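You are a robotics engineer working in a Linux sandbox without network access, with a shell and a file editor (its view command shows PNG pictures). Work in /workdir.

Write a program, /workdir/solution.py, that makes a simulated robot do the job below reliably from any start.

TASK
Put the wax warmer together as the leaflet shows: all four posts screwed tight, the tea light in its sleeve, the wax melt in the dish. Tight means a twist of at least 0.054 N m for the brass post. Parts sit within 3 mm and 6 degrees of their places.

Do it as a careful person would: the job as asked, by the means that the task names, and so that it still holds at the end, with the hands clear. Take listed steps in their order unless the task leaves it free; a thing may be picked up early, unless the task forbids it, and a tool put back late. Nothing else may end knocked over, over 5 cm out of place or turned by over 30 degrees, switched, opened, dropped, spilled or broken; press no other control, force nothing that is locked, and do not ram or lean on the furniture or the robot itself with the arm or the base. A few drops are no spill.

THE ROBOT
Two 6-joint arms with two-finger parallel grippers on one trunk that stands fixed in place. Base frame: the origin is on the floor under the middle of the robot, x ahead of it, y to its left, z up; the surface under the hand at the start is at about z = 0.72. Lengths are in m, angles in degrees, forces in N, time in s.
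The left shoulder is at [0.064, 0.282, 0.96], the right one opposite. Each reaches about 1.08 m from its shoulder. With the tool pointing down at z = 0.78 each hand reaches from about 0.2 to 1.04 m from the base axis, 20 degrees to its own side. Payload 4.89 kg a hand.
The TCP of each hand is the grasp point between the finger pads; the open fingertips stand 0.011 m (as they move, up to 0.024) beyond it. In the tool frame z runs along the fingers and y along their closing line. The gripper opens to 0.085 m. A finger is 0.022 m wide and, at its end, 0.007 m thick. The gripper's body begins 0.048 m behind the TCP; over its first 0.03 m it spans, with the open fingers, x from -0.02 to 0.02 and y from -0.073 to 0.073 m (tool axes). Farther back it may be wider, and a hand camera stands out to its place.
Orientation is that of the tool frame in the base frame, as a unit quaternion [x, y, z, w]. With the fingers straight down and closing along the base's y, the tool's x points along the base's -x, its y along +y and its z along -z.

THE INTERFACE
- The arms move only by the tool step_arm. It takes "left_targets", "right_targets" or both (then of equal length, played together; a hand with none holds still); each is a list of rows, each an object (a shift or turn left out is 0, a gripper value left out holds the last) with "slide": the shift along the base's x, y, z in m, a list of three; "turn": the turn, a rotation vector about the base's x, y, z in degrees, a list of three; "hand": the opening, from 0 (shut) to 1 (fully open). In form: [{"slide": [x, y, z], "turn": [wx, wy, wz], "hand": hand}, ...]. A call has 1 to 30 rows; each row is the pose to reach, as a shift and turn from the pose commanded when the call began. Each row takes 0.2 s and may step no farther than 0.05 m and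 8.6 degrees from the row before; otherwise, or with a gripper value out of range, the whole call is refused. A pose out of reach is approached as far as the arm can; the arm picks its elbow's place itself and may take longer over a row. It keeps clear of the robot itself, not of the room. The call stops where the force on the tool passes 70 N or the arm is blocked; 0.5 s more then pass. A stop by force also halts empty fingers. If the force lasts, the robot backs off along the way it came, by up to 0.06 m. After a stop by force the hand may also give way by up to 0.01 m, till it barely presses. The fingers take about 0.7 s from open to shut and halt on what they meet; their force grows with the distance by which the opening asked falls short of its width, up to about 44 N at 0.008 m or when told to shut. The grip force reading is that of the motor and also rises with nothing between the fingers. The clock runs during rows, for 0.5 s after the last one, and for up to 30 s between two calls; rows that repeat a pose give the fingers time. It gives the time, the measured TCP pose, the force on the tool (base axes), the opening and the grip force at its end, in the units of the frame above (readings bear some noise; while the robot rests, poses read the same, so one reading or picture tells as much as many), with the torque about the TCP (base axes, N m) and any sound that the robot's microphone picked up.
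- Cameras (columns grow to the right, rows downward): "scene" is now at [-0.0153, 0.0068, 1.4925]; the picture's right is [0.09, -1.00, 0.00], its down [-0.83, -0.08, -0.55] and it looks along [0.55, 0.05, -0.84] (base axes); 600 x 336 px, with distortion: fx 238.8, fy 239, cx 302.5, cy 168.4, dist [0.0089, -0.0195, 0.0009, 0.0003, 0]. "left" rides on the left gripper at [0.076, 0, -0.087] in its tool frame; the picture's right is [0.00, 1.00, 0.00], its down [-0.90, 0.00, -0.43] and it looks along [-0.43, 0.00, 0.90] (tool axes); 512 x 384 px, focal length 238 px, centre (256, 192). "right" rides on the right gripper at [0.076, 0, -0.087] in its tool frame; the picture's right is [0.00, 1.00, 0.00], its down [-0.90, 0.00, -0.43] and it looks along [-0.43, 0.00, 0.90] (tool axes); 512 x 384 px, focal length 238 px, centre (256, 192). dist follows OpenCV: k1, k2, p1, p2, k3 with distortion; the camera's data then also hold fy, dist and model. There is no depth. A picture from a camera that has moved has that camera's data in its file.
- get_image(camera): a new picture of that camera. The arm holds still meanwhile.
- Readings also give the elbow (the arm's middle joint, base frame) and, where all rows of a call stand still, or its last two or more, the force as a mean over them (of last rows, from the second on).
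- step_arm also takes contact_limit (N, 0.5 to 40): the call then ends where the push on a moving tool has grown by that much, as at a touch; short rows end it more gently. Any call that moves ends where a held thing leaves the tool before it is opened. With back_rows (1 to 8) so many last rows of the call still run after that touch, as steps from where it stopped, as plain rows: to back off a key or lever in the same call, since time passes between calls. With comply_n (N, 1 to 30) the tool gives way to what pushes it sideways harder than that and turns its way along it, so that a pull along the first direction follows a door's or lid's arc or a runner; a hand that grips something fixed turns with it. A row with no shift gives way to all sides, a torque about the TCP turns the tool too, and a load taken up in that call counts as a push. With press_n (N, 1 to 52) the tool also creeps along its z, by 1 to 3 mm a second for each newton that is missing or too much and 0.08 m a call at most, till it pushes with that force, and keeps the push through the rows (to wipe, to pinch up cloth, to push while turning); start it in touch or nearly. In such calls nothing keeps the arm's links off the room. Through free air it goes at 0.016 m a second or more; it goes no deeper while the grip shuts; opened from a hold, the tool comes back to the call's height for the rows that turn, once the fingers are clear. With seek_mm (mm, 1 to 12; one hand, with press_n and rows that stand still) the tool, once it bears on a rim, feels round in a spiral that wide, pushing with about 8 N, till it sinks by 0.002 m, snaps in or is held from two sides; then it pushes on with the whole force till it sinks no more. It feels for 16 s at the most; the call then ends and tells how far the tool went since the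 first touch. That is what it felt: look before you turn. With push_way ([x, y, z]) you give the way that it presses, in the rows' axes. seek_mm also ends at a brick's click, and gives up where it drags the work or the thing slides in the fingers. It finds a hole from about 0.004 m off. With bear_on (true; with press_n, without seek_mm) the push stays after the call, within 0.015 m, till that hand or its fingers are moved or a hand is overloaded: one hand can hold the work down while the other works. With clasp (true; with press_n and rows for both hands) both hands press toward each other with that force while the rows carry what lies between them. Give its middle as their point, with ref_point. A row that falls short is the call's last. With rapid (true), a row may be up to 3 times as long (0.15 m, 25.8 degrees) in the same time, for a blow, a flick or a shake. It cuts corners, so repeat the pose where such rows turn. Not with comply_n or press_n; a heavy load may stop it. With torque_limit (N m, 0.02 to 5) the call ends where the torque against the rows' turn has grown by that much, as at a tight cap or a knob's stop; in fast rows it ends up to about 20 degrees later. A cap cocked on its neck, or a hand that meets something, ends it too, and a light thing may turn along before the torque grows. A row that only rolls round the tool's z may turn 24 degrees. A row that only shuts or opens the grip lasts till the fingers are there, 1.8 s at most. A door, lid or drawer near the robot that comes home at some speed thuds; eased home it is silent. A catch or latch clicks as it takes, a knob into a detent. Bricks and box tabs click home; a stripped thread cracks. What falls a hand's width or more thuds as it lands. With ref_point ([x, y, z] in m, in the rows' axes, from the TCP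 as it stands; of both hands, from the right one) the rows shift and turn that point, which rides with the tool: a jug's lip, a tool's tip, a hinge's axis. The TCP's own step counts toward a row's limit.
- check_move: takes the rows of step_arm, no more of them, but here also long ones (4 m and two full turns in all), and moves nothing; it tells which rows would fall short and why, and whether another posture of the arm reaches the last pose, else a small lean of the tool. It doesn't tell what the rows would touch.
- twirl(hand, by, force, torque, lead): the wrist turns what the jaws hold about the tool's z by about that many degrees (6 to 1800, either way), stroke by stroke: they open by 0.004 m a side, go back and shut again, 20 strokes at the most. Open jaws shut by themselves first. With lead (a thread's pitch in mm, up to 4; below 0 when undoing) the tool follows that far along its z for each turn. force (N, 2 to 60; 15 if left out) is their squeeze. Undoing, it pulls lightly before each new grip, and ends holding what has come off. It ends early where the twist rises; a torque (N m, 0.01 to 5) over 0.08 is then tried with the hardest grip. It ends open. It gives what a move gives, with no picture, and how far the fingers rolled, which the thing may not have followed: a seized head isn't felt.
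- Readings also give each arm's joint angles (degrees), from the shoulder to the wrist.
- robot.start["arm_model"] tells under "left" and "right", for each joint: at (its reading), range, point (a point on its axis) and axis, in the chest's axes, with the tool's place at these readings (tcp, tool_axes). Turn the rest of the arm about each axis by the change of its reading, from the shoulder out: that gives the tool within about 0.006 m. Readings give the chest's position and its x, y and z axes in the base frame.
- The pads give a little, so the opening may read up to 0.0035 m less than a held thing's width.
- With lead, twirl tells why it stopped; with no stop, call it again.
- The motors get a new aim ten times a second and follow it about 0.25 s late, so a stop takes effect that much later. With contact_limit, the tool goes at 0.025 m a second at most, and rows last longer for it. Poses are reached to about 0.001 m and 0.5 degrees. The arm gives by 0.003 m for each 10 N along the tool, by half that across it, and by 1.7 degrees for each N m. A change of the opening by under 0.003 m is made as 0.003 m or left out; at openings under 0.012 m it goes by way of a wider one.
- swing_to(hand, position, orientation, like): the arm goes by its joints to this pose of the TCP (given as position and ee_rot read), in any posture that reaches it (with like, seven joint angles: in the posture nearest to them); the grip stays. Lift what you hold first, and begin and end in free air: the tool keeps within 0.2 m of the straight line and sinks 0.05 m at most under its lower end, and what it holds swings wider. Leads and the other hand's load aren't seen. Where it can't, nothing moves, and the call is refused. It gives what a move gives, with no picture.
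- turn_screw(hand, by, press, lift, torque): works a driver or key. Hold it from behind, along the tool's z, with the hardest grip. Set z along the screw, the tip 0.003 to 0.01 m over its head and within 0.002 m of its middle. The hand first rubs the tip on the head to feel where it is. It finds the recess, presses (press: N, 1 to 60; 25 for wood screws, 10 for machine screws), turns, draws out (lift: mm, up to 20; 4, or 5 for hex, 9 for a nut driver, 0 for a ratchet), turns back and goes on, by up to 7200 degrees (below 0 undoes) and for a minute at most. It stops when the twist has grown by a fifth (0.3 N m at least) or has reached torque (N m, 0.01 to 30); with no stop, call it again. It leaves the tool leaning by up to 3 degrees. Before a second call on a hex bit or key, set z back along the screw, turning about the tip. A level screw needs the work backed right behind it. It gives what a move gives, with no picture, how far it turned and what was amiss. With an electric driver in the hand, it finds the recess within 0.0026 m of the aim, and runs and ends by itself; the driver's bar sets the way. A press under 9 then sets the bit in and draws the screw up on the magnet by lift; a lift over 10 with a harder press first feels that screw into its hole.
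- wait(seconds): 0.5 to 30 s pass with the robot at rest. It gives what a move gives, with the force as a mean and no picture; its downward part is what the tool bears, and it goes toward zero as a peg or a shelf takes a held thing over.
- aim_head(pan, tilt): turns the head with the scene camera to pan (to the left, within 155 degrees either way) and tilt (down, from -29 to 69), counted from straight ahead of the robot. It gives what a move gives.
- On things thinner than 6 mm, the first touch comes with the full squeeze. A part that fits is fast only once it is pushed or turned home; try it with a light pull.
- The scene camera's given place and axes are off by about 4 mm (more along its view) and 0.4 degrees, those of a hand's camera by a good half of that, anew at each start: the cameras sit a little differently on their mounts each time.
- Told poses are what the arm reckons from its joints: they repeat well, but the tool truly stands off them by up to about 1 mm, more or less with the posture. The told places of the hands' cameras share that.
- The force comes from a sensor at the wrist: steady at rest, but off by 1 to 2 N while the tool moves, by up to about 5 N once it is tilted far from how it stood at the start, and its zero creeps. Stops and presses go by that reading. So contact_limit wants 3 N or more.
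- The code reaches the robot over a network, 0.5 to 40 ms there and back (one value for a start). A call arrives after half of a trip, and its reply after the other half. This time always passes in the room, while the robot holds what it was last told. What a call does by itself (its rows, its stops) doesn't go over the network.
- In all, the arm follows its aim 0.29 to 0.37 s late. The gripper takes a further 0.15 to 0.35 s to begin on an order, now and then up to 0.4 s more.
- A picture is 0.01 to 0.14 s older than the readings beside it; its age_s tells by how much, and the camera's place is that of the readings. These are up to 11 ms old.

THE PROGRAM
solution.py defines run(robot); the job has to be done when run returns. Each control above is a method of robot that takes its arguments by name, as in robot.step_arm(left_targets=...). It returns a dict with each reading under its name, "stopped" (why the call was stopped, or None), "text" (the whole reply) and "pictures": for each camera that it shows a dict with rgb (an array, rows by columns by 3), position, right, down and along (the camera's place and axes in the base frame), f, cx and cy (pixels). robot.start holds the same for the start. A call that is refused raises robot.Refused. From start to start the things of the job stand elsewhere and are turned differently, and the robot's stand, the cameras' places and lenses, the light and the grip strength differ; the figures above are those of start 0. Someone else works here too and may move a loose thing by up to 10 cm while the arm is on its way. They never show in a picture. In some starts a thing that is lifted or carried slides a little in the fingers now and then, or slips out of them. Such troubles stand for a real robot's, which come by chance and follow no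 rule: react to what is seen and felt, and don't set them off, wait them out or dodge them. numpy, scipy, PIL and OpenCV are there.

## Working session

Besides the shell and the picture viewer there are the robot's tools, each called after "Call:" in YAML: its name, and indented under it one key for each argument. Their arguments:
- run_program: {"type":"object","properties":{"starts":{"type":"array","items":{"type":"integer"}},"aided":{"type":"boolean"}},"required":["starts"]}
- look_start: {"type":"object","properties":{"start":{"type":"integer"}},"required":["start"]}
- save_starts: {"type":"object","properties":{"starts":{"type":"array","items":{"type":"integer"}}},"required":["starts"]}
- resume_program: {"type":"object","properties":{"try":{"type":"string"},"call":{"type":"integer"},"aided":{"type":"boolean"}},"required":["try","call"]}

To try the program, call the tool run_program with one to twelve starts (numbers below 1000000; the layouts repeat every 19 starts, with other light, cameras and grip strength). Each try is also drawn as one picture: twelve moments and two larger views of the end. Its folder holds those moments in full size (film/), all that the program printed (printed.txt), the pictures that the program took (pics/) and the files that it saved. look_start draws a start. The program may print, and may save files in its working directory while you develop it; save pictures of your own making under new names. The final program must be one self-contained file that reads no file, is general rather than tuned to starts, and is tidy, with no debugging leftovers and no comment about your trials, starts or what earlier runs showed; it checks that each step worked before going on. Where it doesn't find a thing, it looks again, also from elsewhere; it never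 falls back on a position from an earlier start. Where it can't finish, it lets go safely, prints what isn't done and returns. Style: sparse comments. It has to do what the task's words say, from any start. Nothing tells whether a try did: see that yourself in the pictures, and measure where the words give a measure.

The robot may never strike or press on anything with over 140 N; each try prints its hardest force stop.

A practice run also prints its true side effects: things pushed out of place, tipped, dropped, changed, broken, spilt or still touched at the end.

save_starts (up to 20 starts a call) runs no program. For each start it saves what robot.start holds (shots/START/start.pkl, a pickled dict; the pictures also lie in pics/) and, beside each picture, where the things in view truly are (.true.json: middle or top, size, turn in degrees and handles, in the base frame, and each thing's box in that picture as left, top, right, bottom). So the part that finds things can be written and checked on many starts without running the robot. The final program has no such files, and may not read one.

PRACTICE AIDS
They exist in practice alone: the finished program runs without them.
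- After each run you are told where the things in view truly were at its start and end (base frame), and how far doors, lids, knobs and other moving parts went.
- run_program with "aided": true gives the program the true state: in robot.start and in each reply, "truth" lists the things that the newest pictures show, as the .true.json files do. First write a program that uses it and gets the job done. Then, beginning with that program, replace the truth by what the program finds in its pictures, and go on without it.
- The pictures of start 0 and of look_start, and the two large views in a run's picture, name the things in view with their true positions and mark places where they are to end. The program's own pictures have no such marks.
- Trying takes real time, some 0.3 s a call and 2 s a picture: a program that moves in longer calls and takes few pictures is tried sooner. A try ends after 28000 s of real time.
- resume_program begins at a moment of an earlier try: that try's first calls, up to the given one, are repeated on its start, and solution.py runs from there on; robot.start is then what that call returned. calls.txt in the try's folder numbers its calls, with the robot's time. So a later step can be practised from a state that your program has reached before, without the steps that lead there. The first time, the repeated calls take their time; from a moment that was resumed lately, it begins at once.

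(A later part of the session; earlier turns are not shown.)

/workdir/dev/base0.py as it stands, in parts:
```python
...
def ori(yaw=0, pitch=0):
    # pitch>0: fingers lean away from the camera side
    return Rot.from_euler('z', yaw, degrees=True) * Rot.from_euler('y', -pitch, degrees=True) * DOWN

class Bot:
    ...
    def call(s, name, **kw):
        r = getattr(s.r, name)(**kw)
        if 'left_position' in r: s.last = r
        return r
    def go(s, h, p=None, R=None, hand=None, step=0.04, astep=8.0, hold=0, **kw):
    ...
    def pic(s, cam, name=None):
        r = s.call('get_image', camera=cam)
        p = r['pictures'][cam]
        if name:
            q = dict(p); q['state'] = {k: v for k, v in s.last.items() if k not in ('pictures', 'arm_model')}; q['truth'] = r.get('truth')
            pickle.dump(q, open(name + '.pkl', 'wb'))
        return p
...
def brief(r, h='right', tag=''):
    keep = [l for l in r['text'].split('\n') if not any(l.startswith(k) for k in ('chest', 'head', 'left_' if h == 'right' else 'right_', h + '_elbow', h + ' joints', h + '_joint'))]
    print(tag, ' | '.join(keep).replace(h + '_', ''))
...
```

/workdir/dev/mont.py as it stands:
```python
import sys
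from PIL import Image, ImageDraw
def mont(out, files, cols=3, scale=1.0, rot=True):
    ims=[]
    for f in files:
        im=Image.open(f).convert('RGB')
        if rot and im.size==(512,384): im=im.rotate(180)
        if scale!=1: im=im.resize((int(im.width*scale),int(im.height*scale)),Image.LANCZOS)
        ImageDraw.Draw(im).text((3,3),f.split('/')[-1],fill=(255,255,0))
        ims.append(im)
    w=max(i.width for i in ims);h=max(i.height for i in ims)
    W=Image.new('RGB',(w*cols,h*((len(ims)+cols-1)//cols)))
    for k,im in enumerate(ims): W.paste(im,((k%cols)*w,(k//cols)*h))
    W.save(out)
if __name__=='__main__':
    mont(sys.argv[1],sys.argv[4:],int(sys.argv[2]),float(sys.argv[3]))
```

Call:
run_program:
  starts: [0]
  aided: true

```text
start 0: the program ran to its end; ended at 158 s after 25 calls; force stops 0; side effects: none; picture: runs/003_start0/film.png
truly, at the start (base frame, m): warmer base middle [0.434, 0.095, 0.733], turned -151.0 degrees; tea light middle [0.506, 0.206, 0.728], turned -92.0 degrees; amber glass sleeve middle [0.428, 0.34, 0.743], turned 150.0 degrees; top ring middle [0.433, -0.129, 0.727], turned 106.0 degrees; melt dish middle [0.465, -0.252, 0.732], turned 168.0 degrees; wax melt middle [0.554, -0.022, 0.73], turned -80.0 degrees; brass post middle [0.59, 0.337, 0.769], turned -90.0 degrees; brass post middle [0.59, 0.289, 0.769], turned -90.0 degrees; brass post middle [0.59, 0.241, 0.769], turned -90.0 degrees; brass post middle [0.59, 0.193, 0.769], turned -90.0 degrees; wax warmer leaflet middle [0.724, 0.145, 0.848], turned -94.0 degrees; address label middle [0.568, -0.415, 0.795], turned -90.0 degrees; wax melt box middle [0.375, -0.335, 0.736], turned -88.0 degrees; label feeder middle [0.606, -0.415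, 0.757], turned -90.0 degrees; cedar candle tin middle [0.46, -0.41, 0.741], turned -90.0 degrees; pigment jar middle [0.53, 0.703, 0.884], turned -90.0 degrees
truly, at the end (base frame, m): warmer base middle [0.434, 0.1, 0.733], turned -159.0 degrees; tea light middle [0.506, 0.206, 0.728], turned -92.0 degrees; amber glass sleeve middle [0.428, 0.34, 0.743], turned 150.0 degrees; top ring middle [0.433, -0.129, 0.727], turned 106.0 degrees; melt dish middle [0.465, -0.252, 0.732], turned 168.0 degrees; wax melt middle [0.554, -0.022, 0.73], turned -80.0 degrees; brass post middle [0.59, 0.337, 0.769], turned -90.0 degrees; brass post middle [0.59, 0.289, 0.769], turned -90.0 degrees; brass post middle [0.59, 0.241, 0.769], turned -90.0 degrees; brass post middle [0.471, 0.084, 0.778], turned -90.0 degrees; wax warmer leaflet middle [0.724, 0.145, 0.848], turned -94.0 degrees; wax melt box middle [0.375, -0.335, 0.736], turned -88.0 degrees
ment: [-0.07, 0.03, -0.01] | gripper_width: 0.0184 | finger_force: 0.1 | fingers rolled: 720.0 | strokes: 6
    T {'name': 'warmer base', 'centre': [0.433, 0.096, 0.733], 'yaw': -152.0, 'tilt': 0, 'foot_top_z': [0.72, 0.746]}
    T {'name': 'brass post', 'centre': [0.59, 0.337, 0.769], 'yaw': -90.0, 'tilt': 0, 'foot_top_z': [0.724, 0.815]}
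    T {'name': 'brass post', 'centre': [0.59, 0.289, 0.769], 'yaw': -90.0, 'tilt': 0, 'foot_top_z': [0.724, 0.815]}
    T {'name': 'brass post', 'centre': [0.59, 0.241, 0.769], 'yaw': -90.0, 'tilt': 0, 'foot_top_z': [0.724, 0.815]}
    T {'name': 'brass post', 'centre': [0.471, 0.085, 0.779], 'yaw': -88.0, 'tilt': 0, 'foot_top_z': [0.734, 0.825]}
twirl t: 146.3 | position: [0.4707, 0.0837, 0.8153] | ee_rot: [0.007, 1.0, 0.004, 0.003] | ft_force: [0.9, -0.5, 0.0] | mean force: [0.95, -0.58, 0.12] | moment: [0.07, 0.1, -0.03] | gripper_width: 0.0184 | finger_force: 0.0 | fingers rolled: 669.0 | strokes: 7 | stopped: the twist at the wrist rose to the torque asked for
    T {'name': 'warmer base', 'centre': [0.434, 0.1, 0.733], 'yaw': -159.0, 'tilt': 0, 'foot_top_z': [0.72, 0.746]}
    T {'name': 'brass post', 'centre': [0.59, 0.337, 0.769], 'yaw': -90.0, 'tilt': 0, 'foot_top_z': [0.724, 0.815]}
    T {'name': 'brass post', 'centre': [0.59, 0.289, 0.769], 'yaw': -90.0, 'tilt': 0, 'foot_top_z': [0.724, 0.815]}
    T {'name': 'brass post', 'centre': [0.59, 0.241, 0.769], 'yaw': -90.0, 'tilt': 0, 'foot_top_z': [0.724, 0.815]}
    T {'name': 'brass post', 'centre': [0.471, 0.084, 0.778], 'yaw': -88.0, 'tilt': 0, 'foot_top_z': [0.732, 0.823]}
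twirl t: 158.4 | position: [0.4707, 0.0837, 0.8153] | ee_rot: [0.021, 1.0, 0.002, 0.003] | ft_force: [0.8, 0.5, 0.6] | mean force: [0.84, 0.37, 0.64] | moment: [-0.07, 0.1, -0.02] | gripper_width: 0.0184 | finger_force: 0.0 | fingers rolled: 1.0 | strokes: 2 | stopped: the twist at the wrist rose to the torque asked for
    T {'name': 'warmer base', 'centre': [0.434, 0.1, 0.733], 'yaw': -159.0, 'tilt': 0, 'foot_top_z': [0.72, 0.746]}
    T {'name': 'brass post', 'centre': [0.59, 0.337, 0.769], 'yaw': -90.0, 'tilt': 0, 'foot_top_z': [0.724, 0.815]}
    T {'name': 'brass post', 'centre': [0.59, 0.289, 0.769], 'yaw': -90.0, 'tilt': 0, 'foot_top_z': [0.724, 0.815]}
    T {'name': 'brass post', 'centre': [0.59, 0.241, 0.769], 'yaw': -90.0, 'tilt': 0, 'foot_top_z': [0.724, 0.815]}
    T {'name': 'brass post', 'centre': [0.471, 0.084, 0.778], 'yaw': -90.0, 'tilt': 0, 'foot_top_z': [0.732, 0.823]}
```

```bash
cd /workdir; cat > dev/last.sh <<'E'
ls -d /workdir/runs/* | tail -${1:-1}
E
grep -v "0.59, 0.[23]" runs/003_start0/printed.txt | cut -c1-700; ls runs/003_start0/pics | grep png | tr '\n' ' '; P=runs/003_start0/pics; python3 dev/mont.py pics/a.png 3 1.2 $(ls $P/*.png | tail -n +4)
```

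```text
 t: 1.5 | position: [0.2501, 0.2207, 1.0497] | ee_rot: [-0.001, 1.0, -0.001, 0.001] | ft_force: [0.1, 0.0, -0.7] | moment: [0.0, 0.03, 0.01] | gripper_width: 0.0851 | finger_force: 0.0
 t: 4.0 | position: [0.5497, 0.1901, 0.8998] | ee_rot: [0.001, 1.0, -0.001, 0.0] | ft_force: [0.6, 0.4, 0.9] | moment: [-0.07, 0.07, 0.01] | gripper_width: 0.0851 | finger_force: 0.2
 t: 5.8 | position: [0.5907, 0.1931, 0.8601] | ee_rot: [0.001, 1.0, 0.004, -0.001] | ft_force: [-0.5, 0.5, 0.5] | moment: [-0.08, -0.06, -0.02] | gripper_width: 0.0296 | finger_force: 0.0
 t: 8.6 | position: [0.5896, 0.1932, 0.8072] | ee_rot: [-0.003, 1.0, -0.002, -0.001] | ft_force: [-0.1, 0.9, 0.0] | moment: [-0.13, 0.01, 0.0] | gripper_width: 0.0296 | finger_force: 0.1
grip t: 10.1 | position: [0.5895, 0.1932, 0.8073] | ee_rot: [-0.003, 1.0, -0.002, -0.001] | ft_force: [-0.3, 1.0, 0.4] | mean force: [-0.26, 0.9, 0.16] | moment: [-0.13, -0.02, 0.0] | gripper_width: 0.012 | finger_force: 43.4
lift t: 11.6 | position: [0.5903, 0.1922, 0.8601] | ee_rot: [0.001, 1.0, -0.002, 0.003] | ft_force: [-0.3, 0.6, -0.3] | moment: [-0.1, -0.02, -0.03] | gripper_width: 0.012 | finger_force: 43.5
 t: 13.3 | position: [0.4724, 0.0843, 0.8594] | ee_rot: [0.001, 1.0, 0.0, 0.0] | ft_force: [0.6, 0.9, -0.2] | moment: [-0.13, 0.1, -0.01] | gripper_width: 0.012 | finger_force: 43.3
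 t: 14.2 | position: [0.4727, 0.0844, 0.8309] | ee_rot: [0.0, 1.0, 0.0, 0.0] | ft_force: [0.5, 0.7, -0.1] | moment: [-0.11, 0.08, 0.0] | gripper_width: 0.012 | finger_force: 43.8
 t: 16.5 | position: [0.3601, 0.1198, 0.8403] | ee_rot: [-0.001, 0.966, 0.003, 0.259] | ft_force: [-1.8, -1.0, -0.1] | moment: [0.13, -0.26, 0.1] | gripper_width: 0.0851 | finger_force: 0.0
    T {'name': 'warmer base', 'centre': [0.434, 0.095, 0.733], 'yaw': -151.0, 'tilt': 0, 'foot_top_z': [0.72, 0.746]}
    T {'name': 'brass post', 'centre': [0.473, 0.084, 0.793], 'yaw': -91.0, 'tilt': 0, 'foot_top_z': [0.747, 0.838]}
touch t: 17.9 | position: [0.4726, 0.0842, 0.8188] | ee_rot: [0.001, 1.0, 0.0, 0.0] | ft_force: [-0.7, 0.2, 2.0] | moment: [-0.06, -0.1, -0.01] | gripper_width: 0.012 | finger_force: 43.7 | stopped in row 1 (right hand): the force on the tool changed by as much as was asked; the commanded pose now lies on the row's line, as far along as the tool got
    T {'name': 'warmer base', 'centre': [0.435, 0.095, 0.733], 'yaw': -151.0, 'tilt': 0, 'foot_top_z': [0.72, 0.746]}
    T {'name': 'brass post', 'centre': [0.473, 0.084, 0.781], 'yaw': -91.0, 'tilt': 0, 'foot_top_z': [0.735, 0.826]}
seek t: 35.2 | position: [0.471, 0.084, 0.8184] | ee_rot: [0.007, 1.0, 0.002, 0.004] | ft_force: [7.0, 2.4, 6.8] | mean force: [0.36, 1.28, 7.58] | moment: [0.01, 0.06, -0.01] | gripper_width: 0.012 | finger_force: 44.3 | the right tool went since the first touch: [-0.0015, 0.0001, -0.0005]
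    T {'name': 'warmer base', 'centre': [0.434, 0.096, 0.733], 'yaw': -152.0, 'tilt': 0, 'foot_top_z': [0.72, 0.746]}
    T {'name': 'brass post', 'centre': [0.472, 0.085, 0.781], 'yaw': -90.0, 'tilt': 0, 'foot_top_z': [0.736, 0.827]}
twirl t: 86.7 | position: [0.471, 0.0842, 0.8168] | ee_rot: [-0.006, 1.0, 0.008, -0.001] | ft_force: [0.3, 0.6, 0.5] | mean force: [0.33, 0.42, 0.36] | moment: [-0.07, 0.03, -0.01] | gripper_width: 0.0184 | finger_force: 0.1 | fingers rolled: 720.0 | strokes: 6
    T {'name': 'warmer base', 'centre': [0.433, 0.096, 0.733], 'yaw': -152.0, 'tilt': 0, 'foot_top_z': [0.72, 0.746]}
    T {'name': 'brass post', 'centre': [0.471, 0.085, 0.779], 'yaw': -88.0, 'tilt': 0, 'foot_top_z': [0.734, 0.825]}
twirl t: 146.3 | position: [0.4707, 0.0837, 0.8153] | ee_rot: [0.007, 1.0, 0.004, 0.003] | ft_force: [0.9, -0.5, 0.0] | mean force: [0.95, -0.58, 0.12] | moment: [0.07, 0.1, -0.03] | gripper_width: 0.0184 | finger_force: 0.0 | fingers rolled: 669.0 | strokes: 7 | stopped: the twist at the wrist rose to the torque asked for
    T {'name': 'warmer base', 'centre': [0.434, 0.1, 0.733], 'yaw': -159.0, 'tilt': 0, 'foot_top_z': [0.72, 0.746]}
    T {'name': 'brass post', 'centre': [0.471, 0.084, 0.778], 'yaw': -88.0, 'tilt': 0, 'foot_top_z': [0.732, 0.823]}
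twirl t: 158.4 | position: [0.4707, 0.0837, 0.8153] | ee_rot: [0.021, 1.0, 0.002, 0.003] | ft_force: [0.8, 0.5, 0.6] | mean force: [0.84, 0.37, 0.64] | moment: [-0.07, 0.1, -0.02] | gripper_width: 0.0184 | finger_force: 0.0 | fingers rolled: 1.0 | strokes: 2 | stopped: the twist at the wrist rose to the torque asked for
    T {'name': 'warmer base', 'centre': [0.434, 0.1, 0.733], 'yaw': -159.0, 'tilt': 0, 'foot_top_z': [0.72, 0.746]}
    T {'name': 'brass post', 'centre': [0.471, 0.084, 0.778], 'yaw': -90.0, 'tilt': 0, 'foot_top_z': [0.732, 0.823]}
000_left.png 000_right.png 000_scene.png 003_right.png 006_right.png 009_right.png 012_right.png 015_right.png 017_left.png 020_left.png 023_left.png 026_left.png 029_left.png 032_left.png 
```

View /workdir/pics/a.png

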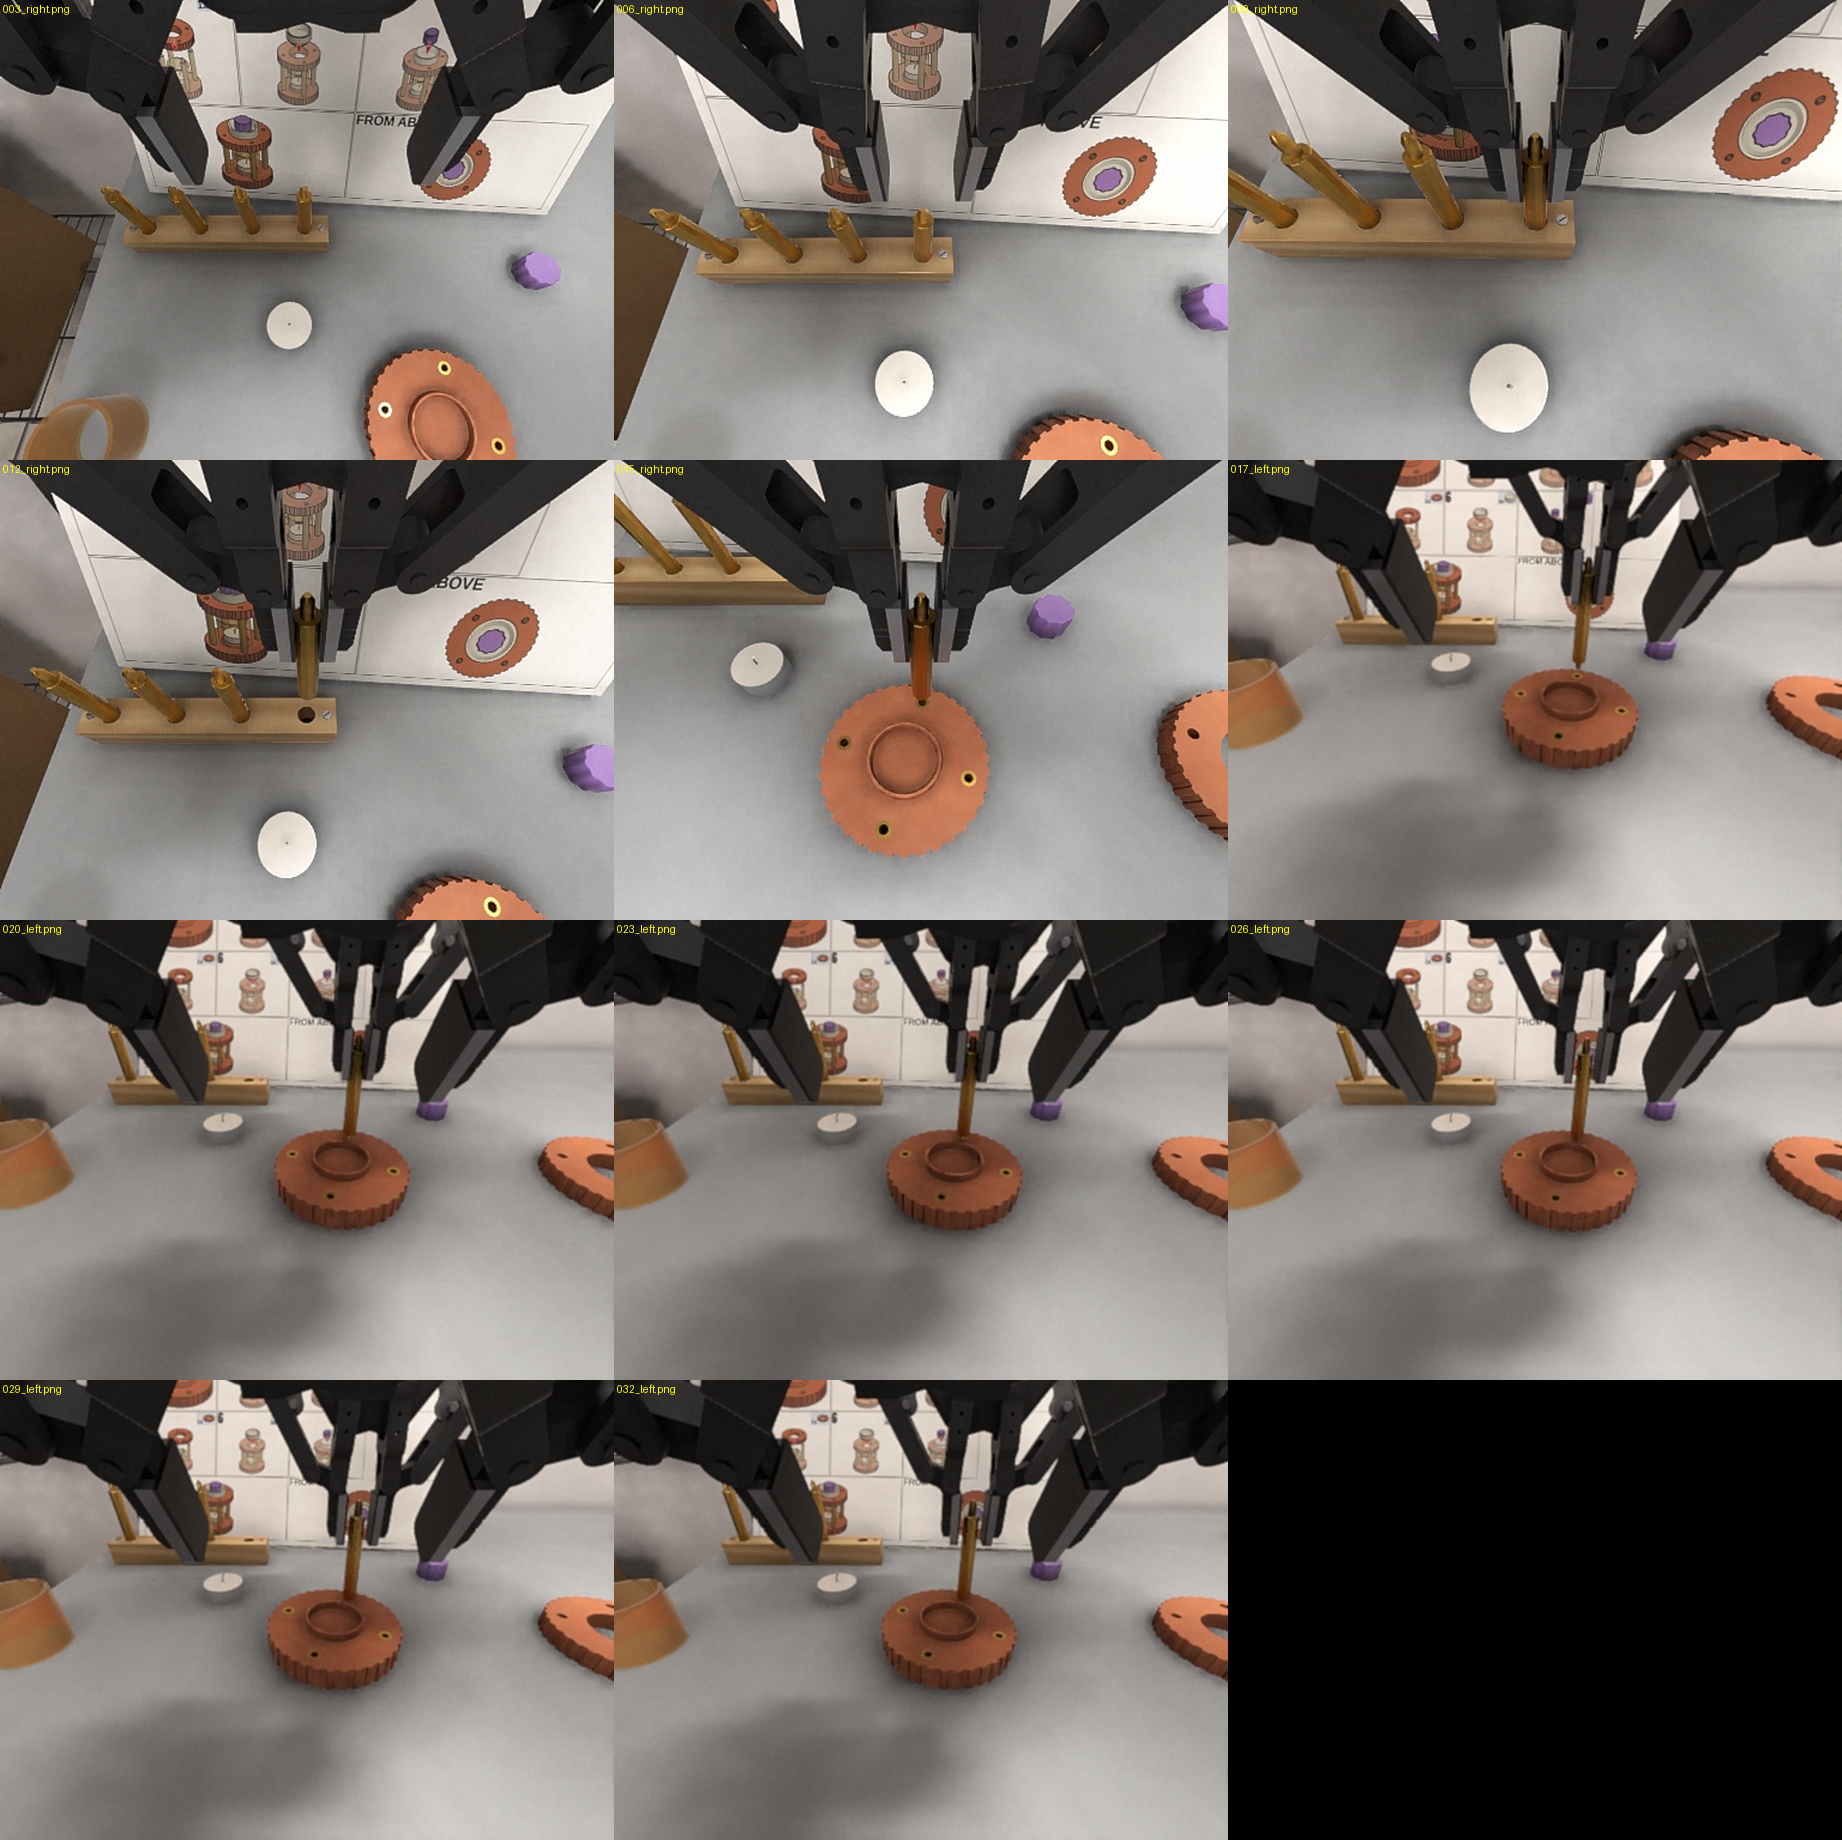

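```bash
cd /workdir; cat >> dev/base0.py <<'E'
def tq(b, cam='left'):
    r = b.call('get_image', camera=cam)
    T = [t for t in r['truth'] if t['name'] == 'warmer base' or (t['name'] == 'brass post' and t['centre'][0] < 0.56)]
    print('    T', [(t['name'][-4:], t['centre'], t['yaw'], t['tilt'], t['foot_top_z']) for t in T])
E
cat > dev/e3.py <<'E'
def run(robot):
    b = Bot(robot)
    b.go('left', [0.25, 0.22, 1.05], ori(0))
    R = ori(60, 30)
    brief(b.go('right', [0.50, 0.22, 0.92], R, hand=0.35))
    b.pic('right', 'rack')
    brief(b.go('right', [0.59, 0.337, 0.86], R, hand=0.35))
    b.pic('right', 'rack2')
    P = np.array([0.59, 0.337, 0.795]) - 0.012 * R.apply([0, 0, 1])
    brief(b.go('right', P, R, contact_limit=5))
    brief(b.call('step_arm', right_targets=[dict(hand=0)]), tag='grip')
    b.pic('right', 'held0')
    brief(b.go('right', P + [0, 0, 0.06], R, step=0.015), tag='lift')
    b.pic('right', 'held1')
    a = np.radians(-151 + 45 + 90)
    hole = np.array([0.434 + 0.04 * np.cos(a), 0.095 + 0.04 * np.sin(a), 0.795])
    Q = hole - 0.012 * R.apply([0, 0, 1])
    brief(b.go('right', Q + [0, 0, 0.06], R))
    brief(b.go('right', Q + [0, 0, 0.022], R, hold=2))
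    b.pic('right', 'above')
    brief(b.go('left', [0.34, 0.14, 0.84], ori(0, 30)), 'left')
    tq(b)
    brief(b.go('right', Q, R, contact_limit=4), tag='touch')
    tq(b)
    brief(b.call('step_arm', right_targets=[dict(hand=0.35)]), tag='open')
    tq(b)
    b.go('right', Q + [0, 0, 0.07], R)
    tq(b)
    b.go('right', hole + [0, 0, 0.07], ori(0))
    brief(b.go('right', hole + [0, 0, 0.023], ori(0), contact_limit=4))
    tq(b)
    brief(b.call('twirl', hand='right', by=1800, force=20, torque=0.04, lead=0.8), tag='twirl')
    tq(b)
    brief(b.call('step_arm', right_targets=[dict(hand=0)]), tag='grip')
    brief(b.call('step_arm', right_targets=[dict()] * 5, press_n=20), tag='press')
    for i in range(24):
        r = b.call('step_arm', right_targets=[dict(turn=[0, 0, -3])] * 3, press_n=20)
        brief(r, tag='roll %d' % i)
        if i % 3 == 2: tq(b)
E
cat dev/base0.py dev/e3.py > solution.py
```

```text
(no output)
```

Call:
run_program:
  starts: [0]
  aided: true

```text
start 0: the program ran to its end; ended at 120 s after 60 calls; force stops 0; side effects: ww post1 is still touched; picture: runs/004_start0/film.png
truly, at the start (base frame, m): warmer base middle [0.434, 0.095, 0.733], turned -151.0 degrees; tea light middle [0.506, 0.206, 0.728], turned -92.0 degrees; amber glass sleeve middle [0.428, 0.34, 0.743], turned 150.0 degrees; top ring middle [0.433, -0.129, 0.727], turned 106.0 degrees; melt dish middle [0.465, -0.252, 0.732], turned 168.0 degrees; wax melt middle [0.554, -0.022, 0.73], turned -80.0 degrees; brass post middle [0.59, 0.337, 0.769], turned -90.0 degrees; brass post middle [0.59, 0.289, 0.769], turned -90.0 degrees; brass post middle [0.59, 0.241, 0.769], turned -90.0 degrees; brass post middle [0.59, 0.193, 0.769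], turned -90.0 degrees; wax warmer leaflet middle [0.724, 0.145, 0.848], turned -94.0 degrees; address label middle [0.568, -0.415, 0.795], turned -90.0 degrees; wax melt box middle [0.375, -0.335, 0.736], turned -88.0 degrees; label feeder middle [0.606, -0.415, 0.757], turned -90.0 degrees; cedar candle tin middle [0.46, -0.41, 0.741], turned -90.0 degrees; pigment jar middle [0.53, 0.703, 0.884], turned -90.0 degrees
truly, at the end (base frame, m): warmer base middle [0.44, 0.099, 0.734], turned -161.0 degrees; tea light middle [0.506, 0.206, 0.728], turned -92.0 degrees; amber glass sleeve middle [0.428, 0.34, 0.743], turned 150.0 degrees; top ring middle [0.433, -0.129, 0.727], turned 106.0 degrees; melt dish middle [0.465, -0.252, 0.732], turned 168.0 degrees; wax melt middle [0.554, -0.022, 0.73], turned -80.0 degrees; brass post middle [0.477, 0.081, 0.779], turned -49.0 degrees; brass post middle [0.59, 0.289, 0.769], turned -90.0 degrees; brass post middle [0.59, 0.241, 0.769], turned -90.0 degrees; brass post middle [0.59, 0.193, 0.769], turned -90.0 degrees; wax warmer leaflet middle [0.724, 0.145, 0.848], turned -94.0 degrees; wax melt box middle [0.375, -0.335, 0.736], turned -88.0 degrees
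lder); short by 0.0 m and 3.0 degrees)
    T [('base', [0.439, 0.099, 0.734], -159.0, 1, [0.719, 0.749]), ('post', [0.476, 0.082, 0.779], -49.0, 1, [0.733, 0.824])]
roll 18 t: 115.3 | position: [0.4767, 0.0811, 0.8155] | ee_rot: [0.931, 0.365, 0.004, -0.007] | ft_force: [-2.8, 6.2, 19.7] | moment: [0.19, 0.21, -0.04] | gripper_width: 0.012 | finger_force: 44.1 | right hand out of reach, approached as far as the arm can: row 1 (row 1: joint 6 at its end (1 is at the shoulder); short by 0.0 m and 3.0 degrees)
roll 19 t: 116.2 | position: [0.4768, 0.0811, 0.8154] | ee_rot: [0.931, 0.365, 0.004, -0.007] | ft_force: [-2.4, 6.1, 19.7] | moment: [0.2, 0.22, -0.03] | gripper_width: 0.012 | finger_force: 44.0 | right hand out of reach, approached as far as the arm can: row 1 (row 1: joint 6 at its end (1 is at the shoulder); short by 0.0 m and 3.0 degrees)
roll 20 t: 117.1 | position: [0.4768, 0.0811, 0.8154] | ee_rot: [0.931, 0.365, 0.004, -0.006] | ft_force: [-3.0, 6.7, 19.9] | moment: [0.22, 0.15, -0.03] | gripper_width: 0.012 | finger_force: 43.9 | right hand out of reach, approached as far as the arm can: row 1 (row 1: joint 6 at its end (1 is at the shoulder); short by 0.0 m and 3.0 degrees)
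    T [('base', [0.439, 0.099, 0.734], -160.0, 1, [0.72, 0.748]), ('post', [0.476, 0.082, 0.779], -49.0, 1, [0.733, 0.824])]
roll 21 t: 118.0 | position: [0.4768, 0.081, 0.8154] | ee_rot: [0.931, 0.365, 0.004, -0.006] | ft_force: [-2.5, 6.4, 19.8] | moment: [0.23, 0.16, -0.03] | gripper_width: 0.012 | finger_force: 43.6 | right hand out of reach, approached as far as the arm can: row 1 (row 1: joint 6 at its end (1 is at the shoulder); short by 0.0 m and 3.0 degrees)
roll 22 t: 119.0 | position: [0.4769, 0.0809, 0.8154] | ee_rot: [0.931, 0.365, 0.004, -0.005] | ft_force: [-2.3, 6.3, 20.0] | moment: [0.21, 0.17, -0.03] | gripper_width: 0.012 | finger_force: 43.8 | right hand out of reach, approached as far as the arm can: row 1 (row 1: joint 6 at its end (1 is at the shoulder); short by 0.0 m and 3.0 degrees)
roll 23 t: 119.8 | position: [0.4769, 0.0809, 0.8154] | ee_rot: [0.931, 0.365, 0.004, -0.005] | ft_force: [-2.3, 6.1, 20.1] | moment: [0.21, 0.16, -0.03] | gripper_width: 0.012 | finger_force: 43.5 | right hand out of reach, approached as far as the arm can: row 1 (row 1: joint 6 at its end (1 is at the shoulder); short by 0.0 m and 3.0 degrees)
    T [('base', [0.44, 0.099, 0.734], -160.0, 1, [0.72, 0.748]), ('post', [0.477, 0.081, 0.779], -49.0, 1, [0.733, 0.824])]
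```

```bash
cd /workdir; D=$(sh dev/last.sh); cut -c1-420 $D/printed.txt | sed 's/gripper_width/w/; s/finger_force/ff/; s/ft_force/F/; s/position/p/'; python3 dev/mont.py pics/a.png 4 0.95 $(ls $D/pics/*.png | tail -n +4 | head -12)
```

```text
 t: 4.0 | p: [0.4997, 0.2201, 0.9199] | ee_rot: [-0.483, 0.837, 0.126, 0.224] | F: [0.7, 1.0, 2.1] | moment: [-0.2, 0.13, 0.05] | w: 0.03 | ff: 0.1
 t: 5.5 | p: [0.5902, 0.3368, 0.8606] | ee_rot: [-0.482, 0.837, 0.13, 0.225] | F: [-0.1, 0.6, 0.7] | moment: [-0.08, -0.03, 0.0] | w: 0.03 | ff: 0.1
 t: 8.5 | p: [0.5873, 0.332, 0.8046] | ee_rot: [-0.484, 0.836, 0.132, 0.223] | F: [0.6, 1.5, 1.3] | moment: [-0.23, 0.1, 0.02] | w: 0.03 | ff: 0.0
grip t: 10.0 | p: [0.5874, 0.332, 0.8046] | ee_rot: [-0.484, 0.836, 0.132, 0.223] | F: [0.6, 1.3, 1.2] | mean force: [0.6, 1.28, 1.33] | moment: [-0.23, 0.05, 0.0] | w: 0.012 | ff: 43.4
lift t: 11.7 | p: [0.5873, 0.332, 0.8654] | ee_rot: [-0.484, 0.836, 0.132, 0.223] | F: [-0.1, 1.1, 0.3] | moment: [-0.17, 0.02, -0.03] | w: 0.012 | ff: 43.4
 t: 13.8 | p: [0.4686, 0.0787, 0.8656] | ee_rot: [-0.484, 0.836, 0.129, 0.225] | F: [0.1, 1.2, 0.9] | moment: [-0.23, 0.07, 0.0] | w: 0.012 | ff: 43.8
 t: 15.1 | p: [0.4699, 0.0787, 0.8277] | ee_rot: [-0.481, 0.838, 0.128, 0.225] | F: [0.9, 1.5, 1.0] | mean force: [1.05, 1.61, 0.85] | moment: [-0.24, 0.13, 0.03] | w: 0.012 | ff: 44.4
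 t: 17.2 | p: [0.3401, 0.14, 0.8405] | ee_rot: [-0.002, 0.965, 0.002, 0.26] | F: [-2.2, -1.2, 0.1] | moment: [0.15, -0.3, 0.11] | w: 0.0851 | ff: 0.1
    T [('base', [0.434, 0.095, 0.733], -151.0, 0, [0.72, 0.746]), ('post', [0.473, 0.083, 0.792], -91.0, 0, [0.747, 0.838])]
touch t: 18.7 | p: [0.4701, 0.0789, 0.8163] | ee_rot: [-0.481, 0.837, 0.129, 0.225] | F: [0.9, 1.6, 1.5] | moment: [-0.16, 0.06, 0.02] | w: 0.012 | ff: 43.5 | stopped in row 1 (right hand): the force on the tool changed by as much as was asked; the commanded pose now lies on the row's line, as far along as the tool got
    T [('base', [0.435, 0.095, 0.733], -151.0, 0, [0.72, 0.746]), ('post', [0.473, 0.084, 0.781], -90.0, 0, [0.735, 0.826])]
open t: 20.2 | p: [0.4701, 0.0789, 0.8163] | ee_rot: [-0.481, 0.838, 0.129, 0.225] | F: [0.6, 1.3, 1.6] | mean force: [0.73, 1.34, 1.66] | moment: [-0.23, 0.12, 0.02] | w: 0.0296 | ff: 0.1
    T [('base', [0.435, 0.095, 0.733], -151.0, 0, [0.72, 0.746]), ('post', [0.473, 0.084, 0.781], -90.0, 0, [0.735, 0.826])]
    T [('base', [0.435, 0.095, 0.733], -151.0, 0, [0.72, 0.746]), ('post', [0.473, 0.084, 0.781], -90.0, 0, [0.735, 0.826])]
 t: 26.4 | p: [0.4721, 0.0838, 0.8174] | ee_rot: [-0.001, 1.0, 0.002, 0.0] | F: [-0.1, -0.1, 0.6] | moment: [0.02, 0.0, -0.02] | w: 0.0296 | ff: 0.0
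    T [('base', [0.435, 0.095, 0.733], -151.0, 0, [0.72, 0.746]), ('post', [0.473, 0.084, 0.781], -90.0, 0, [0.735, 0.826])]
twirl t: 91.4 | p: [0.4729, 0.083, 0.816] | ee_rot: [0.817, 0.576, 0.003, 0.003] | F: [0.8, 0.7, 0.5] | mean force: [1.02, 0.39, 0.52] | moment: [-0.09, 0.11, -0.02] | w: 0.0188 | ff: 0.0 | fingers rolled: 1010.0 | strokes: 7
    T [('base', [0.436, 0.097, 0.733], -156.0, 0, [0.72, 0.746]), ('post', [0.473, 0.083, 0.779], -21.0, 0, [0.733, 0.824])]
grip t: 92.9 | p: [0.473, 0.083, 0.816] | ee_rot: [0.817, 0.576, 0.002, 0.003] | F: [1.2, 0.3, 0.7] | mean force: [0.87, 0.47, 0.56] | moment: [-0.06, 0.12, -0.02] | w: 0.012 | ff: 43.6
press t: 94.6 | p: [0.4733, 0.0831, 0.816] | ee_rot: [0.817, 0.577, 0.002, 0.003] | F: [-2.9, -3.2, 18.7] | mean force: [-2.25, -2.87, 16.8] | moment: [-0.2, 0.25, -0.01] | w: 0.012 | ff: 43.5
roll 0 t: 95.9 | p: [0.4734, 0.0832, 0.816] | ee_rot: [0.832, 0.555, 0.001, 0.002] | F: [-3.5, -4.2, 20.3] | mean force: [-2.83, -3.79, 19.8] | moment: [-0.11, 0.14, -0.02] | w: 0.012 | ff: 44.4
roll 1 t: 97.2 | p: [0.4733, 0.0832, 0.8159] | ee_rot: [0.846, 0.533, 0.003, 0.003] | F: [-1.3, -3.8, 20.3] | mean force: [-1.3, -3.78, 19.87] | moment: [-0.08, 0.12, 0.01] | w: 0.012 | ff: 44.0
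roll 2 t: 98.5 | p: [0.4734, 0.0833, 0.8159] | ee_rot: [0.86, 0.511, 0.003, 0.002] | F: [-1.4, -3.6, 20.2] | mean force: [-1.49, -3.55, 20.17] | moment: [-0.11, 0.11, -0.01] | w: 0.012 | ff: 43.5
    T [('base', [0.436, 0.097, 0.733], -155.0, 0, [0.72, 0.746]), ('post', [0.473, 0.083, 0.779], -30.0, 0, [0.733, 0.824])]
roll 3 t: 99.8 | p: [0.4734, 0.0833, 0.8159] | ee_rot: [0.872, 0.49, 0.004, 0.002] | F: [-1.0, -2.7, 20.0] | mean force: [-1.0, -2.82, 20.06] | moment: [-0.23, 0.14, 0.0] | w: 0.012 | ff: 43.8
roll 4 t: 101.1 | p: [0.4734, 0.0833, 0.8159] | ee_rot: [0.885, 0.465, 0.005, 0.002] | F: [-0.1, -2.5, 18.3] | mean force: [-0.44, -2.6, 19.39] | moment: [-0.18, 0.17, -0.01] | w: 0.012 | ff: 43.5
roll 5 t: 102.4 | p: [0.4734, 0.0834, 0.8158] | ee_rot: [0.896, 0.444, 0.005, 0.001] | F: [-0.3, -2.3, 20.2] | mean force: [-0.26, -2.6, 20.07] | moment: [-0.23, 0.18, 0.0] | w: 0.012 | ff: 43.5
    T [('base', [0.436, 0.097, 0.733], -155.0, 0, [0.72, 0.746]), ('post', [0.473, 0.083, 0.779], -39.0, 0, [0.733, 0.824])]
roll 6 t: 103.7 | p: [0.4733, 0.0835, 0.8156] | ee_rot: [0.908, 0.419, 0.004, 0.001] | F: [-1.2, -3.8, 20.6] | mean force: [-1.2, -3.37, 20.12] | moment: [-0.06, 0.01, 0.02] | w: 0.012 | ff: 43.5
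roll 7 t: 105.0 | p: [0.4733, 0.0835, 0.8155] | ee_rot: [0.919, 0.394, 0.005, 0.001] | F: [-0.6, -3.5, 20.6] | mean force: [-0.8, -3.5, 20.48] | moment: [-0.07, 0.16, 0.02] | w: 0.012 | ff: 43.4
roll 8 t: 106.3 | p: [0.4734, 0.0835, 0.8155] | ee_rot: [0.928, 0.372, 0.005, 0.0] | F: [0.0, -0.3, 19.8] | mean force: [-0.15, -0.51, 19.7] | moment: [-0.12, 0.13, -0.01] | w: 0.012 | ff: 43.7
    T [('base', [0.436, 0.097, 0.733], -155.0, 0, [0.72, 0.746]), ('post', [0.473, 0.083, 0.779], -48.0, 0, [0.733, 0.824])]
roll 9 t: 107.2 | p: [0.4737, 0.0833, 0.8155] | ee_rot: [0.928, 0.372, 0.003, -0.001] | F: [-2.2, 1.5, 19.9] | moment: [-0.05, 0.2, -0.02] | w: 0.012 | ff: 43.9 | right hand out of reach, approached as far as the arm can: row 1 (row 1: joint 6 at its end (1 is at the shoulder); short by 0.0 m and 2.0 degrees)
roll 10 t: 108.1 | p: [0.4737, 0.0832, 0.8155] | ee_rot: [0.929, 0.369, 0.004, -0.002] | F: [-2.5, 3.7, 20.8] | moment: [0.0, 0.3, -0.01] | w: 0.012 | ff: 43.6 | right hand out of reach, approached as far as the arm can: row 1 (row 1: joint 6 at its end (1 is at the shoulder); short by 0.0 m and 3.0 degrees)
roll 11 t: 109.0 | p: [0.4746, 0.0826, 0.8156] | ee_rot: [0.93, 0.368, 0.003, -0.004] | F: [-3.9, 5.5, 19.7] | moment: [0.1, 0.29, -0.03] | w: 0.012 | ff: 43.6 | right hand out of reach, approached as far as the arm can: row 1 (row 1: joint 6 at its end (1 is at the shoulder); short by 0.0 m and 3.0 degrees)
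    T [('base', [0.436, 0.097, 0.734], -155.0, 1, [0.72, 0.747]), ('post', [0.474, 0.083, 0.779], -48.0, 1, [0.733, 0.824])]
roll 12 t: 109.9 | p: [0.4751, 0.0822, 0.8156] | ee_rot: [0.93, 0.368, 0.003, -0.005] | F: [-4.1, 5.9, 19.7] | moment: [0.16, 0.37, -0.03] | w: 0.012 | ff: 43.8 | right hand out of reach, approached as far as the arm can: row 1 (row 1: joint 6 at its end (1 is at the shoulder); short by 0.0 m and 3.0 degrees)
roll 13 t: 110.8 | p: [0.4761, 0.081, 0.8158] | ee_rot: [0.931, 0.365, 0.002, -0.009] | F: [-4.0, 7.2, 19.9] | moment: [0.27, 0.4, -0.03] | w: 0.012 | ff: 44.0 | right hand out of reach, approached as far as the arm can: row 1 (row 1: joint 6 at its end (1 is at the shoulder); short by 0.0 m and 3.0 degrees)
roll 14 t: 111.7 | p: [0.4764, 0.0811, 0.8158] | ee_rot: [0.931, 0.365, 0.002, -0.008] | F: [-3.7, 6.6, 20.3] | moment: [0.22, 0.37, -0.03] | w: 0.012 | ff: 44.2 | right hand out of reach, approached as far as the arm can: row 1 (row 1: joint 6 at its end (1 is at the shoulder); short by 0.0 m and 3.0 degrees)
    T [('base', [0.437, 0.098, 0.734], -157.0, 2, [0.719, 0.749]), ('post', [0.476, 0.082, 0.779], -49.0, 2, [0.733, 0.825])]
roll 15 t: 112.6 | p: [0.4765, 0.0811, 0.8157] | ee_rot: [0.931, 0.365, 0.002, -0.009] | F: [-3.5, 6.8, 20.1] | moment: [0.17, 0.29, -0.03] | w: 0.012 | ff: 43.6 | right hand out of reach, approached as far as the arm can: row 1 (row 1: joint 6 at its end (1 is at the shoulder); short by 0.0 m and 3.0 degrees)
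roll 16 t: 113.5 | p: [0.4766, 0.0811, 0.8157] | ee_rot: [0.931, 0.365, 0.003, -0.008] | F: [-3.0, 6.5, 20.2] | moment: [0.21, 0.31, -0.03] | w: 0.012 | ff: 44.3 | right hand out of reach, approached as far as the arm can: row 1 (row 1: joint 6 at its end (1 is at the shoulder); short by 0.0 m and 3.0 degrees)
roll 17 t: 114.4 | p: [0.4766, 0.0811, 0.8155] | ee_rot: [0.931, 0.365, 0.003, -0.008] | F: [-3.1, 6.2, 20.1] | moment: [0.2, 0.23, -0.03] | w: 0.012 | ff: 44.3 | right hand out of reach, approached as far as the arm can: row 1 (row 1: joint 6 at its end (1 is at the shoulder); short by 0.0 m and 3.0 degrees)
    T [('base', [0.439, 0.099, 0.734], -159.0, 1, [0.719, 0.749]), ('post', [0.476, 0.082, 0.779], -49.0, 1, [0.733, 0.824])]
roll 18 t: 115.3 | p: [0.4767, 0.0811, 0.8155] | ee_rot: [0.931, 0.365, 0.004, -0.007] | F: [-2.8, 6.2, 19.7] | moment: [0.19, 0.21, -0.04] | w: 0.012 | ff: 44.1 | right hand out of reach, approached as far as the arm can: row 1 (row 1: joint 6 at its end (1 is at the shoulder); short by 0.0 m and 3.0 degrees)
roll 19 t: 116.2 | p: [0.4768, 0.0811, 0.8154] | ee_rot: [0.931, 0.365, 0.004, -0.007] | F: [-2.4, 6.1, 19.7] | moment: [0.2, 0.22, -0.03] | w: 0.012 | ff: 44.0 | right hand out of reach, approached as far as the arm can: row 1 (row 1: joint 6 at its end (1 is at the shoulder); short by 0.0 m and 3.0 degrees)
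roll 20 t: 117.1 | p: [0.4768, 0.0811, 0.8154] | ee_rot: [0.931, 0.365, 0.004, -0.006] | F: [-3.0, 6.7, 19.9] | moment: [0.22, 0.15, -0.03] | w: 0.012 | ff: 43.9 | right hand out of reach, approached as far as the arm can: row 1 (row 1: joint 6 at its end (1 is at the shoulder); short by 0.0 m and 3.0 degrees)
    T [('base', [0.439, 0.099, 0.734], -160.0, 1, [0.72, 0.748]), ('post', [0.476, 0.082, 0.779], -49.0, 1, [0.733, 0.824])]
roll 21 t: 118.0 | p: [0.4768, 0.081, 0.8154] | ee_rot: [0.931, 0.365, 0.004, -0.006] | F: [-2.5, 6.4, 19.8] | moment: [0.23, 0.16, -0.03] | w: 0.012 | ff: 43.6 | right hand out of reach, approached as far as the arm can: row 1 (row 1: joint 6 at its end (1 is at the shoulder); short by 0.0 m and 3.0 degrees)
roll 22 t: 119.0 | p: [0.4769, 0.0809, 0.8154] | ee_rot: [0.931, 0.365, 0.004, -0.005] | F: [-2.3, 6.3, 20.0] | moment: [0.21, 0.17, -0.03] | w: 0.012 | ff: 43.8 | right hand out of reach, approached as far as the arm can: row 1 (row 1: joint 6 at its end (1 is at the shoulder); short by 0.0 m and 3.0 degrees)
roll 23 t: 119.8 | p: [0.4769, 0.0809, 0.8154] | ee_rot: [0.931, 0.365, 0.004, -0.005] | F: [-2.3, 6.1, 20.1] | moment: [0.21, 0.16, -0.03] | w: 0.012 | ff: 43.5 | right hand out of reach, approached as far as the arm can: row 1 (row 1: joint 6 at its end (1 is at the shoulder); short by 0.0 m and 3.0 degrees)
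    T [('base', [0.44, 0.099, 0.734], -160.0, 1, [0.72, 0.748]), ('post', [0.477, 0.081, 0.779], -49.0, 1, [0.733, 0.824])]
```

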